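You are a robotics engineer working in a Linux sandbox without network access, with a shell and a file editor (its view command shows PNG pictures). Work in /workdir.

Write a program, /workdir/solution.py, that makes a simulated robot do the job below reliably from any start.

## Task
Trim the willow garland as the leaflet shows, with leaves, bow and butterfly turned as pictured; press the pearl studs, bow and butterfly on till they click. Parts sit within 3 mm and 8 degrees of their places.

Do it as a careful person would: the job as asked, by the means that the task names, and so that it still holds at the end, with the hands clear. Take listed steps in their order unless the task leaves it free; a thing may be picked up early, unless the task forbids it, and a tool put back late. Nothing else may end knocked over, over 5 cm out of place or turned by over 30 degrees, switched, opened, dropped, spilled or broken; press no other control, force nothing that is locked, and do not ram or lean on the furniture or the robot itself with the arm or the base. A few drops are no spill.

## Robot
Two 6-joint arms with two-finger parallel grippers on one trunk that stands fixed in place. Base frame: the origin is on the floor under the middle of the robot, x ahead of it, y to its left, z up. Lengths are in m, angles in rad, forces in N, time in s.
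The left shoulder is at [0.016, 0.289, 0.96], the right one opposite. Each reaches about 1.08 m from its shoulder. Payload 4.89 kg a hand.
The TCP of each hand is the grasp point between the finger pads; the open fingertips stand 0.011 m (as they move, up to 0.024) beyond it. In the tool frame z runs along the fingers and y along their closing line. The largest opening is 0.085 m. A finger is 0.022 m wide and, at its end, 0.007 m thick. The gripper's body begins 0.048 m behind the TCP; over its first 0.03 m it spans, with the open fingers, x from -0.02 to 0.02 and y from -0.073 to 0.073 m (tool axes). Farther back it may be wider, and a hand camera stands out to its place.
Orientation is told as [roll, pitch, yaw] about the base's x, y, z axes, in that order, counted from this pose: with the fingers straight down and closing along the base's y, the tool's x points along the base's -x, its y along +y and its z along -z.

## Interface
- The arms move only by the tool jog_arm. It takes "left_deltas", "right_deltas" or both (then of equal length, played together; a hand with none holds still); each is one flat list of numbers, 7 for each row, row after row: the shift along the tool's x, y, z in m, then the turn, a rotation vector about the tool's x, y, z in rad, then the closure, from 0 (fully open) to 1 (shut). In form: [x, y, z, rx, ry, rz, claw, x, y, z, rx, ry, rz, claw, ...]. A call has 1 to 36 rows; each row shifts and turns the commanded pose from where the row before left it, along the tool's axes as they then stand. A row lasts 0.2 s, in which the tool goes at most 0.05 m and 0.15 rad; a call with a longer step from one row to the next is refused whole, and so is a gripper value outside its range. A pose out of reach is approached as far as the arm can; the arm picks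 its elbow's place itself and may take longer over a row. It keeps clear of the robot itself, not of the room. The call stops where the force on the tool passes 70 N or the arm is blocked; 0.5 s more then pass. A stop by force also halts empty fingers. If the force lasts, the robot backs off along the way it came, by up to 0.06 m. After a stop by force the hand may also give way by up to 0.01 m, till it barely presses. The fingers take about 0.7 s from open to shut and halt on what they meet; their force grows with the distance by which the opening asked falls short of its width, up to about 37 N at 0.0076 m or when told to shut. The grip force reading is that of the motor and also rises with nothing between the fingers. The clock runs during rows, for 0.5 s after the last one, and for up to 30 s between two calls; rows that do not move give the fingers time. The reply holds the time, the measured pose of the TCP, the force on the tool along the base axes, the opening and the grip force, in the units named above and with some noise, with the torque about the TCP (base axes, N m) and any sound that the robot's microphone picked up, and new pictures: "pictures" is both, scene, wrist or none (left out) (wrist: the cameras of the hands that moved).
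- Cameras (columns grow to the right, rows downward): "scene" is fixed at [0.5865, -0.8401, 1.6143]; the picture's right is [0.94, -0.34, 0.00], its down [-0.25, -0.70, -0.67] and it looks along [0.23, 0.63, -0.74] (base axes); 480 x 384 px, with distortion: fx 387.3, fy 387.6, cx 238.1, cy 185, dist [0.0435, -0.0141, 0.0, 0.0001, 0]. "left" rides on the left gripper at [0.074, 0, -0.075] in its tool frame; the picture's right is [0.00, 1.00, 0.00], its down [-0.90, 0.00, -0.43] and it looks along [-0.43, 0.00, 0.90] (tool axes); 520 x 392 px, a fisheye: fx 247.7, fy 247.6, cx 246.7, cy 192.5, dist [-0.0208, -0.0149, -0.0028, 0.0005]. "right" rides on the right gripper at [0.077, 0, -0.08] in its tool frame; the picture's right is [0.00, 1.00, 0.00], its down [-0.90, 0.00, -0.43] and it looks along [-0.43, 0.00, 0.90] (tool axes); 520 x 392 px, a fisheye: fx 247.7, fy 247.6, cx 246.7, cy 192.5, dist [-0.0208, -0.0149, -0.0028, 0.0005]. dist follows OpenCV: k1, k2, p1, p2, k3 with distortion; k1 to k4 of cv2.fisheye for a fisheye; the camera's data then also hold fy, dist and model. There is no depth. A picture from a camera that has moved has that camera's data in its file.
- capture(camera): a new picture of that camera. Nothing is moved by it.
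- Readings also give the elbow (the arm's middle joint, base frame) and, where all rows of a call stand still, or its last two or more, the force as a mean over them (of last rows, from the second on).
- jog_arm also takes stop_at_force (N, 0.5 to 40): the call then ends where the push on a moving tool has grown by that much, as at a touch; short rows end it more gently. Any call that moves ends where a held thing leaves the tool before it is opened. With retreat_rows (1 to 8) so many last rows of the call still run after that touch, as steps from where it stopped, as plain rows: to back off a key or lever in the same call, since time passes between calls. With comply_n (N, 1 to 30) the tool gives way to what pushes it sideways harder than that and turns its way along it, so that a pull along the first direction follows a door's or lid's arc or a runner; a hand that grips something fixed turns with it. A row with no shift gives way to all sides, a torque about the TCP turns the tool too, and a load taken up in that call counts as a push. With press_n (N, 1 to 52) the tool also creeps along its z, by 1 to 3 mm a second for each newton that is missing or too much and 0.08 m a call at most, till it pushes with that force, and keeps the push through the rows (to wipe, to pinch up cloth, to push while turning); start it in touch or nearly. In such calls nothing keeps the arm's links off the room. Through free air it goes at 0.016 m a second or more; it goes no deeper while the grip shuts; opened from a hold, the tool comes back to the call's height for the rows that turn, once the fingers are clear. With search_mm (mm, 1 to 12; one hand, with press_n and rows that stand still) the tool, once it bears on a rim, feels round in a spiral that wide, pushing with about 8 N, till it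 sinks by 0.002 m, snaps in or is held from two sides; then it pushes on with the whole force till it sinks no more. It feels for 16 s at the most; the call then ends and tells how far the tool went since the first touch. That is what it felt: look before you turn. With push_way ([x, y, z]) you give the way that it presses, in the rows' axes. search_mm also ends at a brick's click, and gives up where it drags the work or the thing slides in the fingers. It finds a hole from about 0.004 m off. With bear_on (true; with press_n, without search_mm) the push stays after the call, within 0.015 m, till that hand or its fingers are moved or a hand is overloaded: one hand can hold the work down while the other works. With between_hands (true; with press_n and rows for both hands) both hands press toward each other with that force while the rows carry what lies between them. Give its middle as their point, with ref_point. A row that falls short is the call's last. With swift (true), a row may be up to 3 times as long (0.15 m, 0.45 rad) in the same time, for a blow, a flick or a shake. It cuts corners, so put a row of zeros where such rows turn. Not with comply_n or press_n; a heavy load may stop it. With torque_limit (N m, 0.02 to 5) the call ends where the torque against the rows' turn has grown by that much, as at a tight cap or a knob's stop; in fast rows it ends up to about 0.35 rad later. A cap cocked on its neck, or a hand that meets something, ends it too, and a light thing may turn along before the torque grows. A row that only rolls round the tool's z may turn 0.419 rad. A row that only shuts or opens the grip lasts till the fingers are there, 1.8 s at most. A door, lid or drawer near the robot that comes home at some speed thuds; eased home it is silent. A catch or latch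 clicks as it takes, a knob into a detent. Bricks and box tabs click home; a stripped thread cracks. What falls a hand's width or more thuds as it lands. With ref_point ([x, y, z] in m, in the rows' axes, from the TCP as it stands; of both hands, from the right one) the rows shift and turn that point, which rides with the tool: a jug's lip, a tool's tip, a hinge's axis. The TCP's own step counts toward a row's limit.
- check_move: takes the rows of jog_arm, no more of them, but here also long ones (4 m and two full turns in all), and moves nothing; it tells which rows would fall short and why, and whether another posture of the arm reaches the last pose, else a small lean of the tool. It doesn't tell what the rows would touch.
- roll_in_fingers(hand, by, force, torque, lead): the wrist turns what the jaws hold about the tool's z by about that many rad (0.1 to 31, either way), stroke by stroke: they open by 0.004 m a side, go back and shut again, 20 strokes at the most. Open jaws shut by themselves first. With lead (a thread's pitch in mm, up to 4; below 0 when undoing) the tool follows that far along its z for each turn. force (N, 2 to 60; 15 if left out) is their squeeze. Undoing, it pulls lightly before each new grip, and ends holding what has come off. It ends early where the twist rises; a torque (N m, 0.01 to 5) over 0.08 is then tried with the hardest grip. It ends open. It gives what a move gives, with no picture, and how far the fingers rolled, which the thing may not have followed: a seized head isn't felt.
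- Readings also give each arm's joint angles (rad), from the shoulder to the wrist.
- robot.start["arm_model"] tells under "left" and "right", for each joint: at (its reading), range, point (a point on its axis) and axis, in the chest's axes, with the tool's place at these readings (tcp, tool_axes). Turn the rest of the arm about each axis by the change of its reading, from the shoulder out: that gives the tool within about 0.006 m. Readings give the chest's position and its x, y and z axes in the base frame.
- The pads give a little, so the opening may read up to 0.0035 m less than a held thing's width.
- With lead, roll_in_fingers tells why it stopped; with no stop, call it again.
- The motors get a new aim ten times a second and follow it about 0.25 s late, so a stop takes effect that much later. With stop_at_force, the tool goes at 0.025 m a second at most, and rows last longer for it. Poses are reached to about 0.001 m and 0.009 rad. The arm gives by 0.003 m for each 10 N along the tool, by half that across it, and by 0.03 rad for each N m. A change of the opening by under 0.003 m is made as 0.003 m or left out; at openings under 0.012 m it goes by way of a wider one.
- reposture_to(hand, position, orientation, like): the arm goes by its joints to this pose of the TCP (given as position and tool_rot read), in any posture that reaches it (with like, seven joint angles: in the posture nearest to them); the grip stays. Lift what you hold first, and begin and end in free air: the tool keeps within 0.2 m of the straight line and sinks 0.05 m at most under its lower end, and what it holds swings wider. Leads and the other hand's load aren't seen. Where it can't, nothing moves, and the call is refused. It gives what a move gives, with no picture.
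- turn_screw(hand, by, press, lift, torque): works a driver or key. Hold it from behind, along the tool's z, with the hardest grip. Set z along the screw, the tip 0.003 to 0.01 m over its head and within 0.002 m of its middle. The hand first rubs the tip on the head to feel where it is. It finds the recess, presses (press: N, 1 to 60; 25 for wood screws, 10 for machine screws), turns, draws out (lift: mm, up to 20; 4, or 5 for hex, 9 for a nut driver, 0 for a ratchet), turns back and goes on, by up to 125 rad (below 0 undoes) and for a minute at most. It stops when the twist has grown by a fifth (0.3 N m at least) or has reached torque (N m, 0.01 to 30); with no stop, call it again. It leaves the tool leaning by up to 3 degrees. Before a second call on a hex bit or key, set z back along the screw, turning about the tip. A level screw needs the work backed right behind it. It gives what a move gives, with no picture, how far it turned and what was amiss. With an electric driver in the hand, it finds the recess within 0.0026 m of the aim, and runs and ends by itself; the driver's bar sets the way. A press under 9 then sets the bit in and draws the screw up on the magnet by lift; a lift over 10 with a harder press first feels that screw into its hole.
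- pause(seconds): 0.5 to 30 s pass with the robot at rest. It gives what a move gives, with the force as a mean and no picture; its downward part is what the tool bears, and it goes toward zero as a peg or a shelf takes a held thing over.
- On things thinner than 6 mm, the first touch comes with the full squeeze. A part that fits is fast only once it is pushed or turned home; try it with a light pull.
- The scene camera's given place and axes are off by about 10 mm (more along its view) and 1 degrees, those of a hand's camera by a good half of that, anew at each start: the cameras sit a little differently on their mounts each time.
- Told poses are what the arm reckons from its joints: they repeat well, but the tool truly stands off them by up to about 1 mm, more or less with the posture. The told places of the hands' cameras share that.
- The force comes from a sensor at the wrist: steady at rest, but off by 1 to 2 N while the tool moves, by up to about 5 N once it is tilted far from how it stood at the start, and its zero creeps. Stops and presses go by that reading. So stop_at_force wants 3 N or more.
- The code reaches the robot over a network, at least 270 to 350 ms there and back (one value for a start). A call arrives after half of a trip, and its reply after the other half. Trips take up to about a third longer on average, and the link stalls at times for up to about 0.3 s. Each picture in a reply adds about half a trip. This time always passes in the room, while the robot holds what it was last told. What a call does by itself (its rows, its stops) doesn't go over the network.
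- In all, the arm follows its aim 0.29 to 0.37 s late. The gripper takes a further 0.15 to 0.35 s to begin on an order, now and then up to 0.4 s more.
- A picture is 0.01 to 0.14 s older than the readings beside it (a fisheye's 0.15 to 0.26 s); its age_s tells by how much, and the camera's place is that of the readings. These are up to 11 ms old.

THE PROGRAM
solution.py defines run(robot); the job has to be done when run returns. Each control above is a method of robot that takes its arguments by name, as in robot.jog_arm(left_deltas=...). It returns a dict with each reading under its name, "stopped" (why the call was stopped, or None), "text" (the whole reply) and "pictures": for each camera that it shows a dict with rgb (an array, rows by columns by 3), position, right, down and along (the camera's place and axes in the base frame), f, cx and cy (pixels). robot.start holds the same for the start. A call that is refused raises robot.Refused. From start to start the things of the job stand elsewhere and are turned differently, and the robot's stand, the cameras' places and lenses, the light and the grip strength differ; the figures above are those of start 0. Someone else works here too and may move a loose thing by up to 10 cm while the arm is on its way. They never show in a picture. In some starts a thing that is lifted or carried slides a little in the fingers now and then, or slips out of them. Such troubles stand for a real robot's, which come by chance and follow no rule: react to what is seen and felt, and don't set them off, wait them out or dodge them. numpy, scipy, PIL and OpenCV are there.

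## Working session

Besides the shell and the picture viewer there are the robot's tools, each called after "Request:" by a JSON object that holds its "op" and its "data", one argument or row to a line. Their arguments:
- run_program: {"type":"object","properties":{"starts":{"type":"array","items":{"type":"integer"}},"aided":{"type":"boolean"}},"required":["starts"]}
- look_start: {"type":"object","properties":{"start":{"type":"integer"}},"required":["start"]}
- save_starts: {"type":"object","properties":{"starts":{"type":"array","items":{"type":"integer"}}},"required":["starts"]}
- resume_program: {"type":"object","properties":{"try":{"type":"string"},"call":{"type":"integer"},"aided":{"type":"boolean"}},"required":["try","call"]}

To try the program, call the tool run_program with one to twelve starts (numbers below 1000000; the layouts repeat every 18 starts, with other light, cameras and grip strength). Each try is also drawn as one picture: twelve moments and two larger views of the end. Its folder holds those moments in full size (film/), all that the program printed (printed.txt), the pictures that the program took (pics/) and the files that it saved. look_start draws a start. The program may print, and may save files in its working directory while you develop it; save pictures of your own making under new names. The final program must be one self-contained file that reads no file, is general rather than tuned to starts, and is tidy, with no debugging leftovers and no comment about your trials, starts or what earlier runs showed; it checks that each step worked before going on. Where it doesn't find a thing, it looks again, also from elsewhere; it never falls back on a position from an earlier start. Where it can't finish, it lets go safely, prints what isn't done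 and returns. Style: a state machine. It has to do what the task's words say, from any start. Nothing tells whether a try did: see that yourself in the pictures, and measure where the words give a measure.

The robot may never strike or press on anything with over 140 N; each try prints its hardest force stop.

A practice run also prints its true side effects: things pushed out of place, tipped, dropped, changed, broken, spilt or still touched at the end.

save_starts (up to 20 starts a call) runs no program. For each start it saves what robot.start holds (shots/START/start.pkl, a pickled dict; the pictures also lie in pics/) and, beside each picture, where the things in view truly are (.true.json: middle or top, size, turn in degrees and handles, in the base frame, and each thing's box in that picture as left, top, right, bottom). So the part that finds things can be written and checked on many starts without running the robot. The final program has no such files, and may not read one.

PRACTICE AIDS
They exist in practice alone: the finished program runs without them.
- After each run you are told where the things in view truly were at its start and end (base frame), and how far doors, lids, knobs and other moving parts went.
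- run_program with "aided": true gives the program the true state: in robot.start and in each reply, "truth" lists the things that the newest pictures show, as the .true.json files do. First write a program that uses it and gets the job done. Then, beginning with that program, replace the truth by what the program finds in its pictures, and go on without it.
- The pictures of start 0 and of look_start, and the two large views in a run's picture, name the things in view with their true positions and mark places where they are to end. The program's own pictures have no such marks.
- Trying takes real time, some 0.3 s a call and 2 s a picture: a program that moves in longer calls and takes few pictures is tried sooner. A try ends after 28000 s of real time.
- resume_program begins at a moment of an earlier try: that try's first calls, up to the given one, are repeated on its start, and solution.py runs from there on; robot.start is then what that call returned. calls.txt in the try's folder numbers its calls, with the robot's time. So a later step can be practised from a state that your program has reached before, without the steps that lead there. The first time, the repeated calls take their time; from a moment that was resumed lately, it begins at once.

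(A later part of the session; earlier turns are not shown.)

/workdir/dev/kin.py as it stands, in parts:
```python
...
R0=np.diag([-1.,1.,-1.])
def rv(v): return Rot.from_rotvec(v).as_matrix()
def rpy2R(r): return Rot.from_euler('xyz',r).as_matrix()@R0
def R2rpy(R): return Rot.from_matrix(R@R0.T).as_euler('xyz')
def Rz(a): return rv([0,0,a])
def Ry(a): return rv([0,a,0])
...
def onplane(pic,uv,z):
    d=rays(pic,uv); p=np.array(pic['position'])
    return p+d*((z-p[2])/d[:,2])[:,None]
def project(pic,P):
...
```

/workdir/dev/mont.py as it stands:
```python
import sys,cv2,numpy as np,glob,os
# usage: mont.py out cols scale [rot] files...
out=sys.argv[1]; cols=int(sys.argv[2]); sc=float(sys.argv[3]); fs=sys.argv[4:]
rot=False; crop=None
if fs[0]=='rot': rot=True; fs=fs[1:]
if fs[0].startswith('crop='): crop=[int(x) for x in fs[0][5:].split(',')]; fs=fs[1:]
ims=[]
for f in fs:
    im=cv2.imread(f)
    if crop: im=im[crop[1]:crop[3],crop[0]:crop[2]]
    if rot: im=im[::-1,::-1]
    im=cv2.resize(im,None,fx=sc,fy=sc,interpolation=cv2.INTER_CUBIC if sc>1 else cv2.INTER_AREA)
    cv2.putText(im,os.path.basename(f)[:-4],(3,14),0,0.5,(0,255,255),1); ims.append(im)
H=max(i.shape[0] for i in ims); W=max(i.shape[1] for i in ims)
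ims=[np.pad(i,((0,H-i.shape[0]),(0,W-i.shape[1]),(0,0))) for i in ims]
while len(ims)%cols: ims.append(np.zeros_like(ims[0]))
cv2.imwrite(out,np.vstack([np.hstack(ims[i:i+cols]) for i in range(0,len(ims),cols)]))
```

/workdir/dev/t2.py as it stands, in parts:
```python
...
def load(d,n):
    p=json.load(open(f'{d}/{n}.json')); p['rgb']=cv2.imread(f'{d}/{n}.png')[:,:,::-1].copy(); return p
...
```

```bash
cd /workdir; cat > dev/t3.py <<'EOF'
import sys,pickle,json; sys.path.insert(0,'dev')
from kin import *
np.set_printoptions(precision=4,suppress=True,linewidth=170)
log=pickle.load(open('runs/003_start0/log.pkl','rb'))
for tag,o in log:
    if 'right_position' in o: print(str(tag).ljust(26),o['time'],o['right_position'],o['right_tool_rot'],o['right_joint angles'])
    else:
        p=o['pictures']['right']; print(tag,p['position'],p['along'],p['right'],p['age_s'])
EOF
python3 dev/t3.py; cd runs/003_start0/pics; python3 ../../../dev/mont.py ../../../v/a.png 3 2.0 crop=100,200,420,392 $(ls *_right.png | tail -5)
```

```text
still                      4.5 [0.7996, -0.3501, 0.8502] [0.0, 0.0, -0.002] [-0.087, 0.733, 0.0, 1.325, 2.058, 1.571, -0.086]
still                      6.0 [0.7996, -0.3501, 0.8502] [0.0, 0.0, -0.002] [-0.087, 0.733, 0.0, 1.325, 2.058, 1.571, -0.086]
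still                      7.3 [0.7996, -0.3501, 0.8502] [0.0, 0.0, -0.002] [-0.087, 0.733, 0.0, 1.325, 2.058, 1.571, -0.086]
still                      8.7 [0.7996, -0.3501, 0.8502] [0.0, 0.0, -0.002] [-0.087, 0.733, 0.0, 1.325, 2.058, 1.571, -0.086]
still                      10.1 [0.7996, -0.3501, 0.8502] [0.0, 0.0, -0.002] [-0.087, 0.733, 0.0, 1.325, 2.058, 1.571, -0.086]
cap [ 0.7226 -0.3504  0.9306] [ 0.4294 -0.0006 -0.9031] [ 0.001   1.     -0.0002] 0.177
cap [ 0.7226 -0.3504  0.9306] [ 0.4294 -0.0006 -0.9031] [ 0.001   1.     -0.0002] 0.199
cap [ 0.7226 -0.3504  0.9306] [ 0.4294 -0.0005 -0.9031] [ 0.001   1.     -0.0002] 0.178
('mv', [0.0003, 0, 0])     13.0 [0.7996, -0.3501, 0.8502] [0.0, 0.0, -0.002] [-0.087, 0.733, 0.0, 1.325, 2.058, 1.571, -0.086]
still                      14.4 [0.7996, -0.3501, 0.8502] [0.0, 0.0, -0.002] [-0.087, 0.733, 0.0, 1.325, 2.058, 1.571, -0.086]
still                      15.7 [0.7996, -0.3501, 0.8502] [0.0, 0.0, -0.002] [-0.087, 0.733, 0.0, 1.325, 2.058, 1.571, -0.086]
('mv', [0.0003, 0, 0])     17.0 [0.7986, -0.3498, 0.8504] [0.0, 0.0, -0.002] [-0.087, 0.731, 0.0, 1.328, 2.059, 1.571, -0.086]
still                      18.3 [0.7987, -0.3498, 0.8504] [0.0, 0.0, -0.002] [-0.087, 0.731, 0.0, 1.328, 2.059, 1.571, -0.086]
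still                      19.7 [0.7987, -0.3498, 0.8504] [0.0, 0.0, -0.002] [-0.087, 0.731, 0.0, 1.328, 2.059, 1.571, -0.086]
('mv', [-0.0003, 0, 0])    20.9 [0.7987, -0.3498, 0.8504] [0.0, 0.0, -0.002] [-0.087, 0.731, 0.0, 1.328, 2.059, 1.571, -0.086]
still                      22.4 [0.7987, -0.3498, 0.8504] [0.0, 0.0, -0.002] [-0.087, 0.731, 0.0, 1.328, 2.059, 1.571, -0.086]
still                      23.7 [0.7987, -0.3498, 0.8504] [0.0, 0.0, -0.002] [-0.087, 0.731, 0.0, 1.328, 2.059, 1.571, -0.086]
('mv', [0, 0.0003, 0])     25.0 [0.7987, -0.3498, 0.8504] [0.0, 0.0, -0.002] [-0.087, 0.731, 0.0, 1.328, 2.059, 1.571, -0.086]
still                      26.3 [0.7987, -0.3498, 0.8504] [0.0, 0.0, -0.002] [-0.087, 0.731, 0.0, 1.328, 2.059, 1.571, -0.086]
still                      27.7 [0.7987, -0.3498, 0.8504] [0.0, 0.0, -0.002] [-0.087, 0.731, 0.0, 1.328, 2.059, 1.571, -0.086]
('mv', [0, 0.0003, 0])     28.9 [0.7987, -0.3498, 0.8504] [0.0, 0.0, -0.002] [-0.087, 0.731, 0.0, 1.328, 2.059, 1.571, -0.086]
still                      30.3 [0.7987, -0.3498, 0.8504] [0.0, 0.0, -0.002] [-0.087, 0.731, 0.0, 1.328, 2.059, 1.571, -0.086]
still                      31.7 [0.7987, -0.3498, 0.8504] [0.0, 0.0, -0.002] [-0.087, 0.731, 0.0, 1.328, 2.059, 1.571, -0.086]
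('mv', [0, 0, 0.02])       33.0 [0.7992, -0.3491, 0.8305] [0.002, 0.002, -0.002] [-0.086, 0.756, 0.0, 1.34, 2.096, 1.571, -0.084]
still                      34.3 [0.7991, -0.349, 0.8304] [0.0, 0.0, -0.002] [-0.086, 0.756, 0.0, 1.342, 2.096, 1.571, -0.084]
still                      35.7 [0.7991, -0.349, 0.8304] [0.0, 0.0, -0.002] [-0.086, 0.756, 0.0, 1.342, 2.096, 1.571, -0.084]
('mv', [0, 0, -0.02])      36.9 [0.7993, -0.3489, 0.8506] [0.0, 0.0, -0.002] [-0.086, 0.731, 0.0, 1.326, 2.059, 1.571, -0.084]
still                      38.2 [0.7992, -0.3489, 0.8505] [0.0, 0.0, -0.002] [-0.086, 0.731, 0.0, 1.326, 2.058, 1.571, -0.084]
still                      39.6 [0.7992, -0.3489, 0.8505] [0.0, 0.0, -0.002] [-0.086, 0.731, 0.0, 1.326, 2.058, 1.571, -0.084]
('mv', [0.04, 0, 0])       41.0 [0.7593, -0.3494, 0.8499] [0.002, -0.002, -0.002] [-0.091, 0.648, 0.0, 1.478, 2.128, 1.569, -0.091]
still                      42.4 [0.7593, -0.3494, 0.8498] [0.0, 0.0, -0.002] [-0.091, 0.649, 0.0, 1.477, 2.126, 1.571, -0.091]
still                      43.8 [0.7593, -0.3494, 0.8499] [0.0, 0.0, -0.002] [-0.091, 0.649, 0.0, 1.477, 2.126, 1.571, -0.091]
('mv', [-0.04, 0, 0])      45.1 [0.7988, -0.3491, 0.8502] [0.0, 0.002, -0.002] [-0.086, 0.733, 0.0, 1.326, 2.056, 1.571, -0.086]
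still                      46.5 [0.7987, -0.3493, 0.85] [0.0, 0.0, -0.002] [-0.086, 0.731, 0.0, 1.328, 2.059, 1.571, -0.086]
still                      47.8 [0.7987, -0.3493, 0.85] [0.0, 0.0, -0.002] [-0.086, 0.731, 0.0, 1.328, 2.059, 1.571, -0.086]
('mv', [0, 0.04, 0])       49.1 [0.7986, -0.3091, 0.8499] [0.0, 0.0, -0.002] [-0.031, 0.744, 0.0, 1.309, 2.051, 1.571, -0.03]
still                      50.5 [0.7987, -0.3094, 0.8501] [0.0, 0.0, -0.002] [-0.031, 0.742, 0.0, 1.309, 2.051, 1.571, -0.03]
still                      51.8 [0.7987, -0.3094, 0.8501] [0.0, 0.0, -0.002] [-0.031, 0.742, 0.0, 1.309, 2.051, 1.571, -0.03]
('mv', [0, -0.04, 0])      53.0 [0.7991, -0.3493, 0.8502] [0.002, 0.0, -0.002] [-0.087, 0.731, 0.0, 1.326, 2.059, 1.569, -0.086]
still                      54.4 [0.799, -0.3494, 0.8503] [0.0, 0.0, -0.002] [-0.087, 0.731, 0.0, 1.328, 2.059, 1.571, -0.086]
still                      55.7 [0.799, -0.3494, 0.8503] [0.0, 0.0, -0.002] [-0.087, 0.731, 0.0, 1.328, 2.059, 1.571, -0.086]
('mv', [0, 0, 0.02])       57.0 [0.7991, -0.3493, 0.83] [0.002, 0.002, -0.002] [-0.086, 0.756, 0.0, 1.342, 2.096, 1.571, -0.086]
still                      58.4 [0.7992, -0.3493, 0.8302] [0.0, 0.0, -0.002] [-0.086, 0.756, 0.0, 1.342, 2.098, 1.571, -0.086]
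still                      59.9 [0.7992, -0.3493, 0.8301] [0.0, 0.0, -0.002] [-0.086, 0.756, 0.0, 1.342, 2.098, 1.571, -0.086]
('mv', [0, 0, -0.02])      61.1 [0.7991, -0.3493, 0.8501] [0.0, 0.0, -0.002] [-0.086, 0.731, 0.0, 1.328, 2.059, 1.571, -0.086]
still                      62.4 [0.799, -0.3493, 0.85] [0.0, 0.0, -0.002] [-0.086, 0.733, 0.0, 1.328, 2.059, 1.571, -0.086]
still                      63.8 [0.799, -0.3493, 0.85] [0.0, 0.0, -0.002] [-0.086, 0.731, 0.0, 1.328, 2.059, 1.571, -0.086]
('pic', 0.085) [ 0.7224 -0.3305  0.8555] [ 0.4291 -0.0004 -0.9033] [0.0012 1.     0.    ] 0.202
('touch', 0.085)           70.2 [0.7999, -0.3301, 0.7509] [0.002, 0.0, -0.002] [-0.059, 0.869, 0.0, 1.367, 2.234, 1.569, -0.059]
('pic', 0.06) [ 0.7226 -0.331   0.8555] [ 0.4291  0.0031 -0.9033] [-0.0076  1.     -0.0002] 0.208
('touch', 0.06)            77.8 [0.7997, -0.3299, 0.7587] [0.002, 0.0, 0.007] [-0.059, 0.857, 0.0, 1.365, 2.22, 1.569, -0.066]
('pic', 0.04) [ 0.7236 -0.3299  0.8551] [ 0.4264 -0.0079 -0.9044] [ 0.0012  1.     -0.0082] 0.2
('touch', 0.04)            85.2 [0.8009, -0.3299, 0.7626] [-0.007, 0.004, -0.002] [-0.058, 0.855, 0.0, 1.356, 2.208, 1.578, -0.056]
('pic', 0.02) [ 0.7223 -0.3306  0.8549] [ 0.4294 -0.0005 -0.9031] [0.0015 1.     0.0001] 0.177
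('touch', 0.02)            92.6 [0.7996, -0.33, 0.7639] [0.002, 0.0, -0.002] [-0.061, 0.848, 0.0, 1.365, 2.213, 1.569, -0.059]
('pic', 0.0) [ 0.7228 -0.3306  0.8556] [ 0.4295 -0.0001 -0.903 ] [0.0013 1.     0.0006] 0.196
('touch', 0.0)             100.2 [0.8, -0.3303, 0.7637] [0.002, 0.0, -0.002] [-0.061, 0.85, 0.0, 1.361, 2.211, 1.569, -0.059]
```

View /workdir/v/a.png

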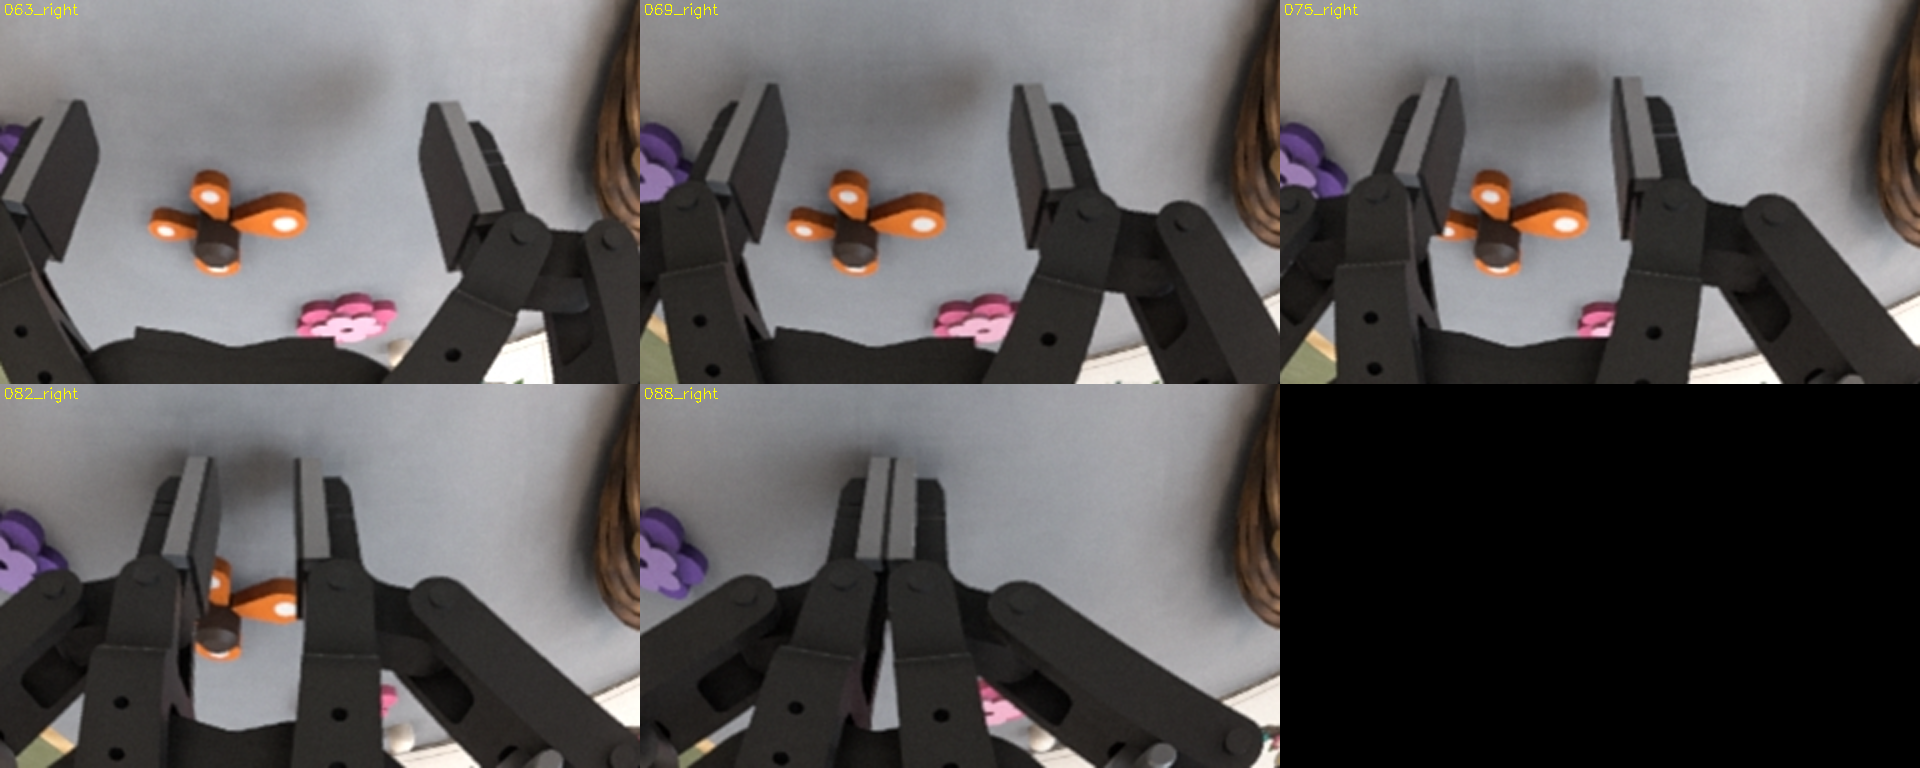

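```bash
cd /workdir; cat > dev/mv.py <<'EOF'
import pickle
class Hand:
    def __init__(s,robot,name):
        s.r=robot; s.n=name; s.upd(robot.start); s.cp=s.p.copy(); s.cR=s.R.copy()
        s.claw=float(np.clip(1-robot.start[name+'_gripper_width']/0.085,0,1))
    def upd(s,o):
        s.o=o; s.p=np.array(o[s.n+'_position']); s.R=rpy2R(o[s.n+'_tool_rot']); s.w=o[s.n+'_gripper_width']; s.f=np.array(o[s.n+'_ft_force'])
    def rows(s,p,R,step=0.04,ast=0.13):
        d=np.array(p)-s.cp; w=Rot.from_matrix(s.cR.T@R).as_rotvec()
        n=max(1,int(np.ceil(max(np.linalg.norm(d)/step,np.linalg.norm(w)/ast))))
        out=[]; Rc=s.cR
        for i in range(n):
            out.append(list(Rc.T@d/n)+list(w/n)+[s.claw]); Rc=Rc@rv(w/n)
        return out
    def jog(s,rows,**kw):
        o=s.r.jog_arm(**{s.n+'_deltas':[float(x) for r in rows for x in r]},**kw); s.upd(o)
        for r in rows: s.cp=s.cp+s.cR@np.array(r[:3]); s.cR=s.cR@rv(r[3:6])
        if o['stopped'] or 'press_n' in kw or np.linalg.norm(s.cp-s.p)>0.004: s.cp=s.p.copy()
        return o
    def go(s,p,R=None,step=0.04,wait=0,**kw):
        R=s.cR if R is None else R
        rows=s.rows(p,R,step)+[[0]*6+[s.claw]]*wait
        while len(rows)>36:
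            s.jog(rows[:36]); rows=rows[36:]
        o=s.jog(rows,**kw)
        print(s.n,'t=%.1f'%o['time'],'err',np.round((s.p-p)*1000,1),np.round(Rot.from_matrix(s.R@R.T).as_rotvec(),3),'F',s.f,'w',s.w,o['stopped'])
        return o
    def grip(s,w,wait=2,**kw):
        s.claw=float(np.clip(1-w/0.085,0,1))
        o=s.jog([[0]*6+[s.claw]]*wait,**kw); print(s.n,'grip',w,'->',s.w,o[s.n+'_gripper_force'],'t',o['time']); return o
def ori(yaw,tilt=0.): return Rz(yaw)@Ry(-tilt)@R0
EOF
cat > dev/e3.py <<'EOF'
def run(robot):
    L=Hand(robot,'left'); R=Hand(robot,'right')
    log=[]
    def view(h,tag,tgt,yaw,tilt,dist,off=0.0):
        # put tgt on the ray that leans `off` from the optical axis (negative: away from the fingers)
        Rt=ori(yaw,tilt); a=0.444+off
        p=np.array(tgt)-Rt@(np.array([0.077,0,-0.08])+dist*np.array([-np.sin(a),0,np.cos(a)]))
        if abs(yaw-R2rpy(h.cR)[2])>2: h.go((h.cp+p)/2+[0,0,0.02],ori((yaw+R2rpy(h.cR)[2])/2,0))
        o=h.go(p,Rt,wait=3,pictures='wrist'); o['tag']=tag; o['hand']=h.n; log.append(o); pickle.dump(log,open('log.pkl','wb'))
    c=[0.794,-0.095,0.775]
    for h,base in ((R,0.3),(L,-0.5)):
        for yaw,tilt,dist,off in ((0,0,0.24,-0.25),(0,0.4,0.22,0),(1.2,0,0.22,-0.1),(2.4,-0.1,0.22,-0.15),(1.2,0.3,0.26,0.1),(0,-0.15,0.2,0),(-1.2,0,0.22,-0.1),(-2.3,-0.1,0.22,-0.15),(-1.2,0.2,0.2,0)):
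            view(h,'ring',c,base+yaw,tilt,dist,off)
        if h is R:
            view(h,'ring',c,0.3,0,0.22,0)
            view(h,'seat',[0.742,-0.18,0.785],0.3,0.55,0.115,-0.35)
            view(h,'seat',[0.697,-0.117,0.78],0.3,0.55,0.115,-0.35)
            h.go([0.75,-0.3,0.9],ori(0))
            for tag,t in (('leaf',[0.712,-0.31,0.745]),('fly',[0.878,-0.33,0.745]),('flower',[0.847,-0.43,0.745]),('pearl',[0.785,-0.564,0.745]),('frill',[0.955,-0.534,0.745])):
                if tag=='frill':
                    for yaw,tilt,dist,off in ((0,0.2,0.135,-0.1),(1.5,0,0.13,-0.3),(2.6,-0.3,0.135,-0.1)): view(h,tag,t,yaw,tilt,dist,off)
                else:
                    for yaw,tilt,dist,off in ((0,0,0.125,-0.44),(0,0.45,0.14,0),(1.5,0.45,0.14,0)): view(h,tag,t,yaw,tilt,dist,off)
            h.go([0.8,-0.45,0.95],ori(1.3)); h.go([0.55,-0.45,1.0],ori(0))
        else:
            h.go([0.75,0.15,0.95],ori(-0.5))
            for yaw,tilt,dist,off in ((0,0,0.125,-0.44),(0,0.45,0.14,0),(-1.5,0.45,0.14,0),(1.0,0.45,0.14,0)): view(h,'bow',[0.775,0.225,0.745],yaw,tilt,dist,off)
            for yaw,tilt,dist,off in ((0,0,0.125,-0.44),(0,0.6,0.14,-0.1)): view(h,'frill',[0.666,0.257,0.745],yaw,tilt,dist,off)
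            for yaw,tilt,dist,off in ((0,0.6,0.125,-0.1),): view(h,'pearl',[0.858,0.164,0.745],yaw,tilt,dist,off)
EOF
cat dev/kin.py dev/mv.py dev/e3.py > solution.py
python3 - <<'EOF'
import sys,json; sys.path.insert(0,'/workdir/dev')
from kin import *
d='/workdir/runs/002_start0/pics/'
print(onplane(json.load(open(d+'031_right.json')),[[328/1.8,342/1.8]],0.755), onplane(json.load(open(d+'056_left.json')),[[(1392-936)/1.8,(1060-706)/1.8]],0.755))
EOF
```

```text
[[ 0.87128682 -0.35793396  0.755     ]] [[0.78502664 0.22343285 0.755     ]]
```

```bash
cd /workdir; sed -i 's/\[0.878,-0.33,0.745\]/[0.873,-0.355,0.745]/; s/\[0.775,0.225,0.745\]/[0.783,0.225,0.745]/' dev/e3.py; cat dev/kin.py dev/mv.py dev/e3.py > solution.py
```

```text
(no output)
```

Request:
{"op": "run_program", "data": {
  "starts": [0]
}}

```text
start 0: the program ran to its end; ended at 167 s after 48 calls; force stops 0; side effects: none; picture: runs/004_start0/film.png
truly, at the start (base frame, m): willow ring middle [0.794, -0.095, 0.772], turned -77.0 degrees; leaf pair middle [0.618, 0.02, 0.745], turned 44.0 degrees; leaf pair middle [0.585, 0.12, 0.745], turned 104.0 degrees; leaf pair middle [0.712, -0.31, 0.745], turned -56.0 degrees; leaf pair middle [0.738, -0.478, 0.745], turned -58.0 degrees; lace frill middle [0.666, 0.257, 0.745], turned -70.0 degrees; lace frill middle [0.955, -0.534, 0.745], turned 158.0 degrees; pink wooden flower middle [0.694, 0.079, 0.745], turned -66.0 degrees; pink wooden flower middle [0.957, -0.293, 0.745], turned 172.0 degrees; yellow wooden flower middle [0.772, -0.139, 0.745], turned -70.0 degrees; yellow wooden flower middle [0.817, 0.12, 0.745], turned 4.0 degrees; purple wooden flower middle [0.847, -0.43, 0.745], turned -43.0 degrees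; purple wooden flower middle [0.829, 0.296, 0.745], turned -104.0 degrees; pearl stud middle [0.858, 0.164, 0.749], turned 45.0 degrees; pearl stud middle [1.008, -0.257, 0.749], turned 34.0 degrees; pearl stud middle [0.785, -0.564, 0.749], turned -147.0 degrees
truly, at the end (base frame, m): willow ring middle [0.794, -0.095, 0.772], turned -77.0 degrees; leaf pair middle [0.618, 0.02, 0.745], turned 44.0 degrees; leaf pair middle [0.585, 0.12, 0.745], turned 104.0 degrees; leaf pair middle [0.719, -0.365, 0.745], turned -57.0 degrees; leaf pair middle [0.738, -0.478, 0.745], turned -58.0 degrees; lace frill middle [0.666, 0.257, 0.745], turned -70.0 degrees; lace frill middle [0.955, -0.534, 0.745], turned 158.0 degrees; pink wooden flower middle [0.694, 0.079, 0.745], turned -66.0 degrees; pink wooden flower middle [0.957, -0.293, 0.745], turned 172.0 degrees; yellow wooden flower middle [0.772, -0.139, 0.745], turned -70.0 degrees; yellow wooden flower middle [0.817, 0.12, 0.745], turned 4.0 degrees; purple wooden flower middle [0.847, -0.43, 0.745], turned -43.0 degrees; purple wooden flower middle [0.829, 0.296, 0.745], turned -104.0 degrees; pearl stud middle [0.858, 0.164, 0.749], turned 45.0 degrees; pearl stud middle [1.008, -0.257, 0.749], turned 34.0 degrees; pearl stud middle [0.785, -0.564, 0.749], turned -147.0 degrees
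1] [-0.002  0.001  0.001] F [ 1.4 -0.3 -1.6] w 0.0852 None
right t=75.4 err [-0.3 -0.1 -0.8] [0.    0.    0.005] F [ 2.2  0.2 -0.4] w 0.0852 None
right t=79.7 err [ 0.3  0.1 -0.8] [-0.004  0.002  0.002] F [ 0.4  0.  -0.7] w 0.0852 None
right t=82.6 err [ 0.6  0.  -0.9] [-0.002 -0.     0.   ] F [ 0.9 -0.5 -1.3] w 0.0852 None
right t=86.8 err [ 0.5 -0.1 -1.1] [-0.003  0.     0.001] F [ 1.4 -0.3 -0.4] w 0.0852 None
right t=91.0 err [-0.1  1.1 -1.5] [-0.002  0.003  0.002] F [ 0.5 -0.3 -0.8] w 0.0852 None
right t=95.2 err [-0.   0.2 -1.1] [0.003 0.002 0.006] F [ 0.  -0.4  0.1] w 0.0852 None
right t=98.9 err [ 0.3  0.3 -1. ] [0.003 0.001 0.007] F [ 0.5 -0.5 -1.1] w 0.0852 None
right t=102.4 err [ 0.1 -0.8 -1. ] [-0.001  0.002  0.006] F [ 0.2 -0.3 -0.8] w 0.0852 None
right t=105.4 err [ 0.4 -2.2  0.3] [0.003 0.    0.007] F [ 0.3  0.  -0.5] w 0.0852 None
left t=108.8 err [-22.6  18.4   6. ] [-0.005 -0.001  0.043] F [-0.1  0.5  0. ] w 0.0852 None
left t=111.6 err [-0.8 -2.5  0.1] [0.002 0.    0.043] F [ 0.1  0.2 -1.7] w 0.0852 None
left t=115.4 err [-0.2  0.2 -0.1] [-0.007 -0.003  0.038] F [ 0.7  0.4 -0.3] w 0.0852 None
left t=119.2 err [-0.4 -0.7 -0.2] [-0.001 -0.     0.039] F [ 0.7  0.5 -0.8] w 0.0852 None
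left t=123.0 err [ 2.7 -2.7 -0.4] [-0.003  0.001  0.039] F [ 1.3  0.1 -0.4] w 0.0852 None
left t=125.8 err [-19.2 -13.8   4.1] [ 0.007 -0.119  0.329] F [ 0.7  0.1 -0.2] w 0.0852 None
left t=129.7 err [-7.8  2.8  1.5] [ 0.011 -0.117  0.325] F [-0.2 -0.5 -1. ] w 0.0852 None
left t=133.3 err [ 3.7 -5.5 -2. ] [ 0.01  -0.122  0.329] F [ 0.7  0.3 -1.1] w 0.0852 None
left t=136.9 err [-11.7   6.6   2.5] [ 0.009 -0.116  0.328] F [ 0.1  0.4 -0.9] w 0.0852 None
left t=140.1 err [-74.6 -24.5  -6.5] [ 0.009 -0.123  0.327] F [ 0.9 -0.2 -0.8] w 0.0852 None
left t=143.1 err [-25.3  58.   22.1] [ 0.01  -0.126  0.325] F [ 0.6  0.  -0.6] w 0.0852 None
left t=145.7 err [ 24.1 -14.1  -5.7] [ 0.008 -0.12   0.323] F [ 0.9 -0.3 -2.3] w 0.0852 None
left t=150.0 err [-5.6 -7.3 -2.9] [ 0.006 -0.12   0.327] F [-0.6  0.5 -1.4] w 0.0852 None
left t=153.4 err [-2.8 -0.6 -0.2] [ 0.011 -0.117  0.324] F [ 0.4  0.2 -0.4] w 0.0852 None
left t=157.3 err [ 0.   0.8 -0.1] [ 0.01  -0.125  0.328] F [ 1.2 -1.  -0.8] w 0.0852 None
left t=161.0 err [ -8.9 -13.5  -4.3] [ 0.01  -0.123  0.327] F [ 1.   0.1 -0.6] w 0.0852 None
left t=163.8 err [ -2.2 -24.   -9.5] [ 0.011 -0.123  0.323] F [ 1.2 -0.1 -2.5] w 0.0852 None
left t=166.9 err [10.4 69.5 25.8] [ 0.011 -0.121  0.323] F [ 0.6 -0.9 -2.7] w 0.0852 None
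```

```bash
cd /workdir; cat > dev/t4.py <<'EOF'
import sys,pickle,json; sys.path.insert(0,'dev')
from kin import *
log=pickle.load(open('runs/004_start0/log.pkl','rb'))
T={'leaf':[0.719,-0.365,0.745],'fly':[0.873,-0.355,0.748],'flower':[0.847,-0.43,0.745],'pearl':[0.785,-0.564,0.749],'frill':[0.955,-0.534,0.745],'bow':[0.783,0.225,0.748]}
ims=[]
for i,o in enumerate(log):
    p=o['pictures'][o['hand']]; t=o['tag']
    if t=='ring': continue
    if t=='seat': P=[[0.742,-0.18,0.785],[0.697,-0.117,0.78]][len(ims)]
    else: P=T[t]
    if o['hand']=='left' and t=='frill': P=[0.666,0.257,0.745]
    if o['hand']=='left' and t=='pearl': continue
    if t=='leaf' : continue
    uv=project(p,P); h={'seat':55,'pearl':35,'flower':65}.get(t,85)
    c=cv2.getRectSubPix(p['rgb'][:,:,::-1].copy(),(2*h,2*h),tuple(uv)); c=cv2.resize(c,(400,400),interpolation=cv2.INTER_CUBIC)
    cv2.putText(c,f'{i} {t}',(3,14),0,0.5,(0,255,255),1); ims.append(c)
while len(ims)%5: ims.append(ims[0]*0)
cv2.imwrite('v/a.png',np.vstack([np.hstack(ims[i:i+5]) for i in range(0,len(ims),5)]))
EOF
python3 dev/t4.py
```

```text
(no output)
```

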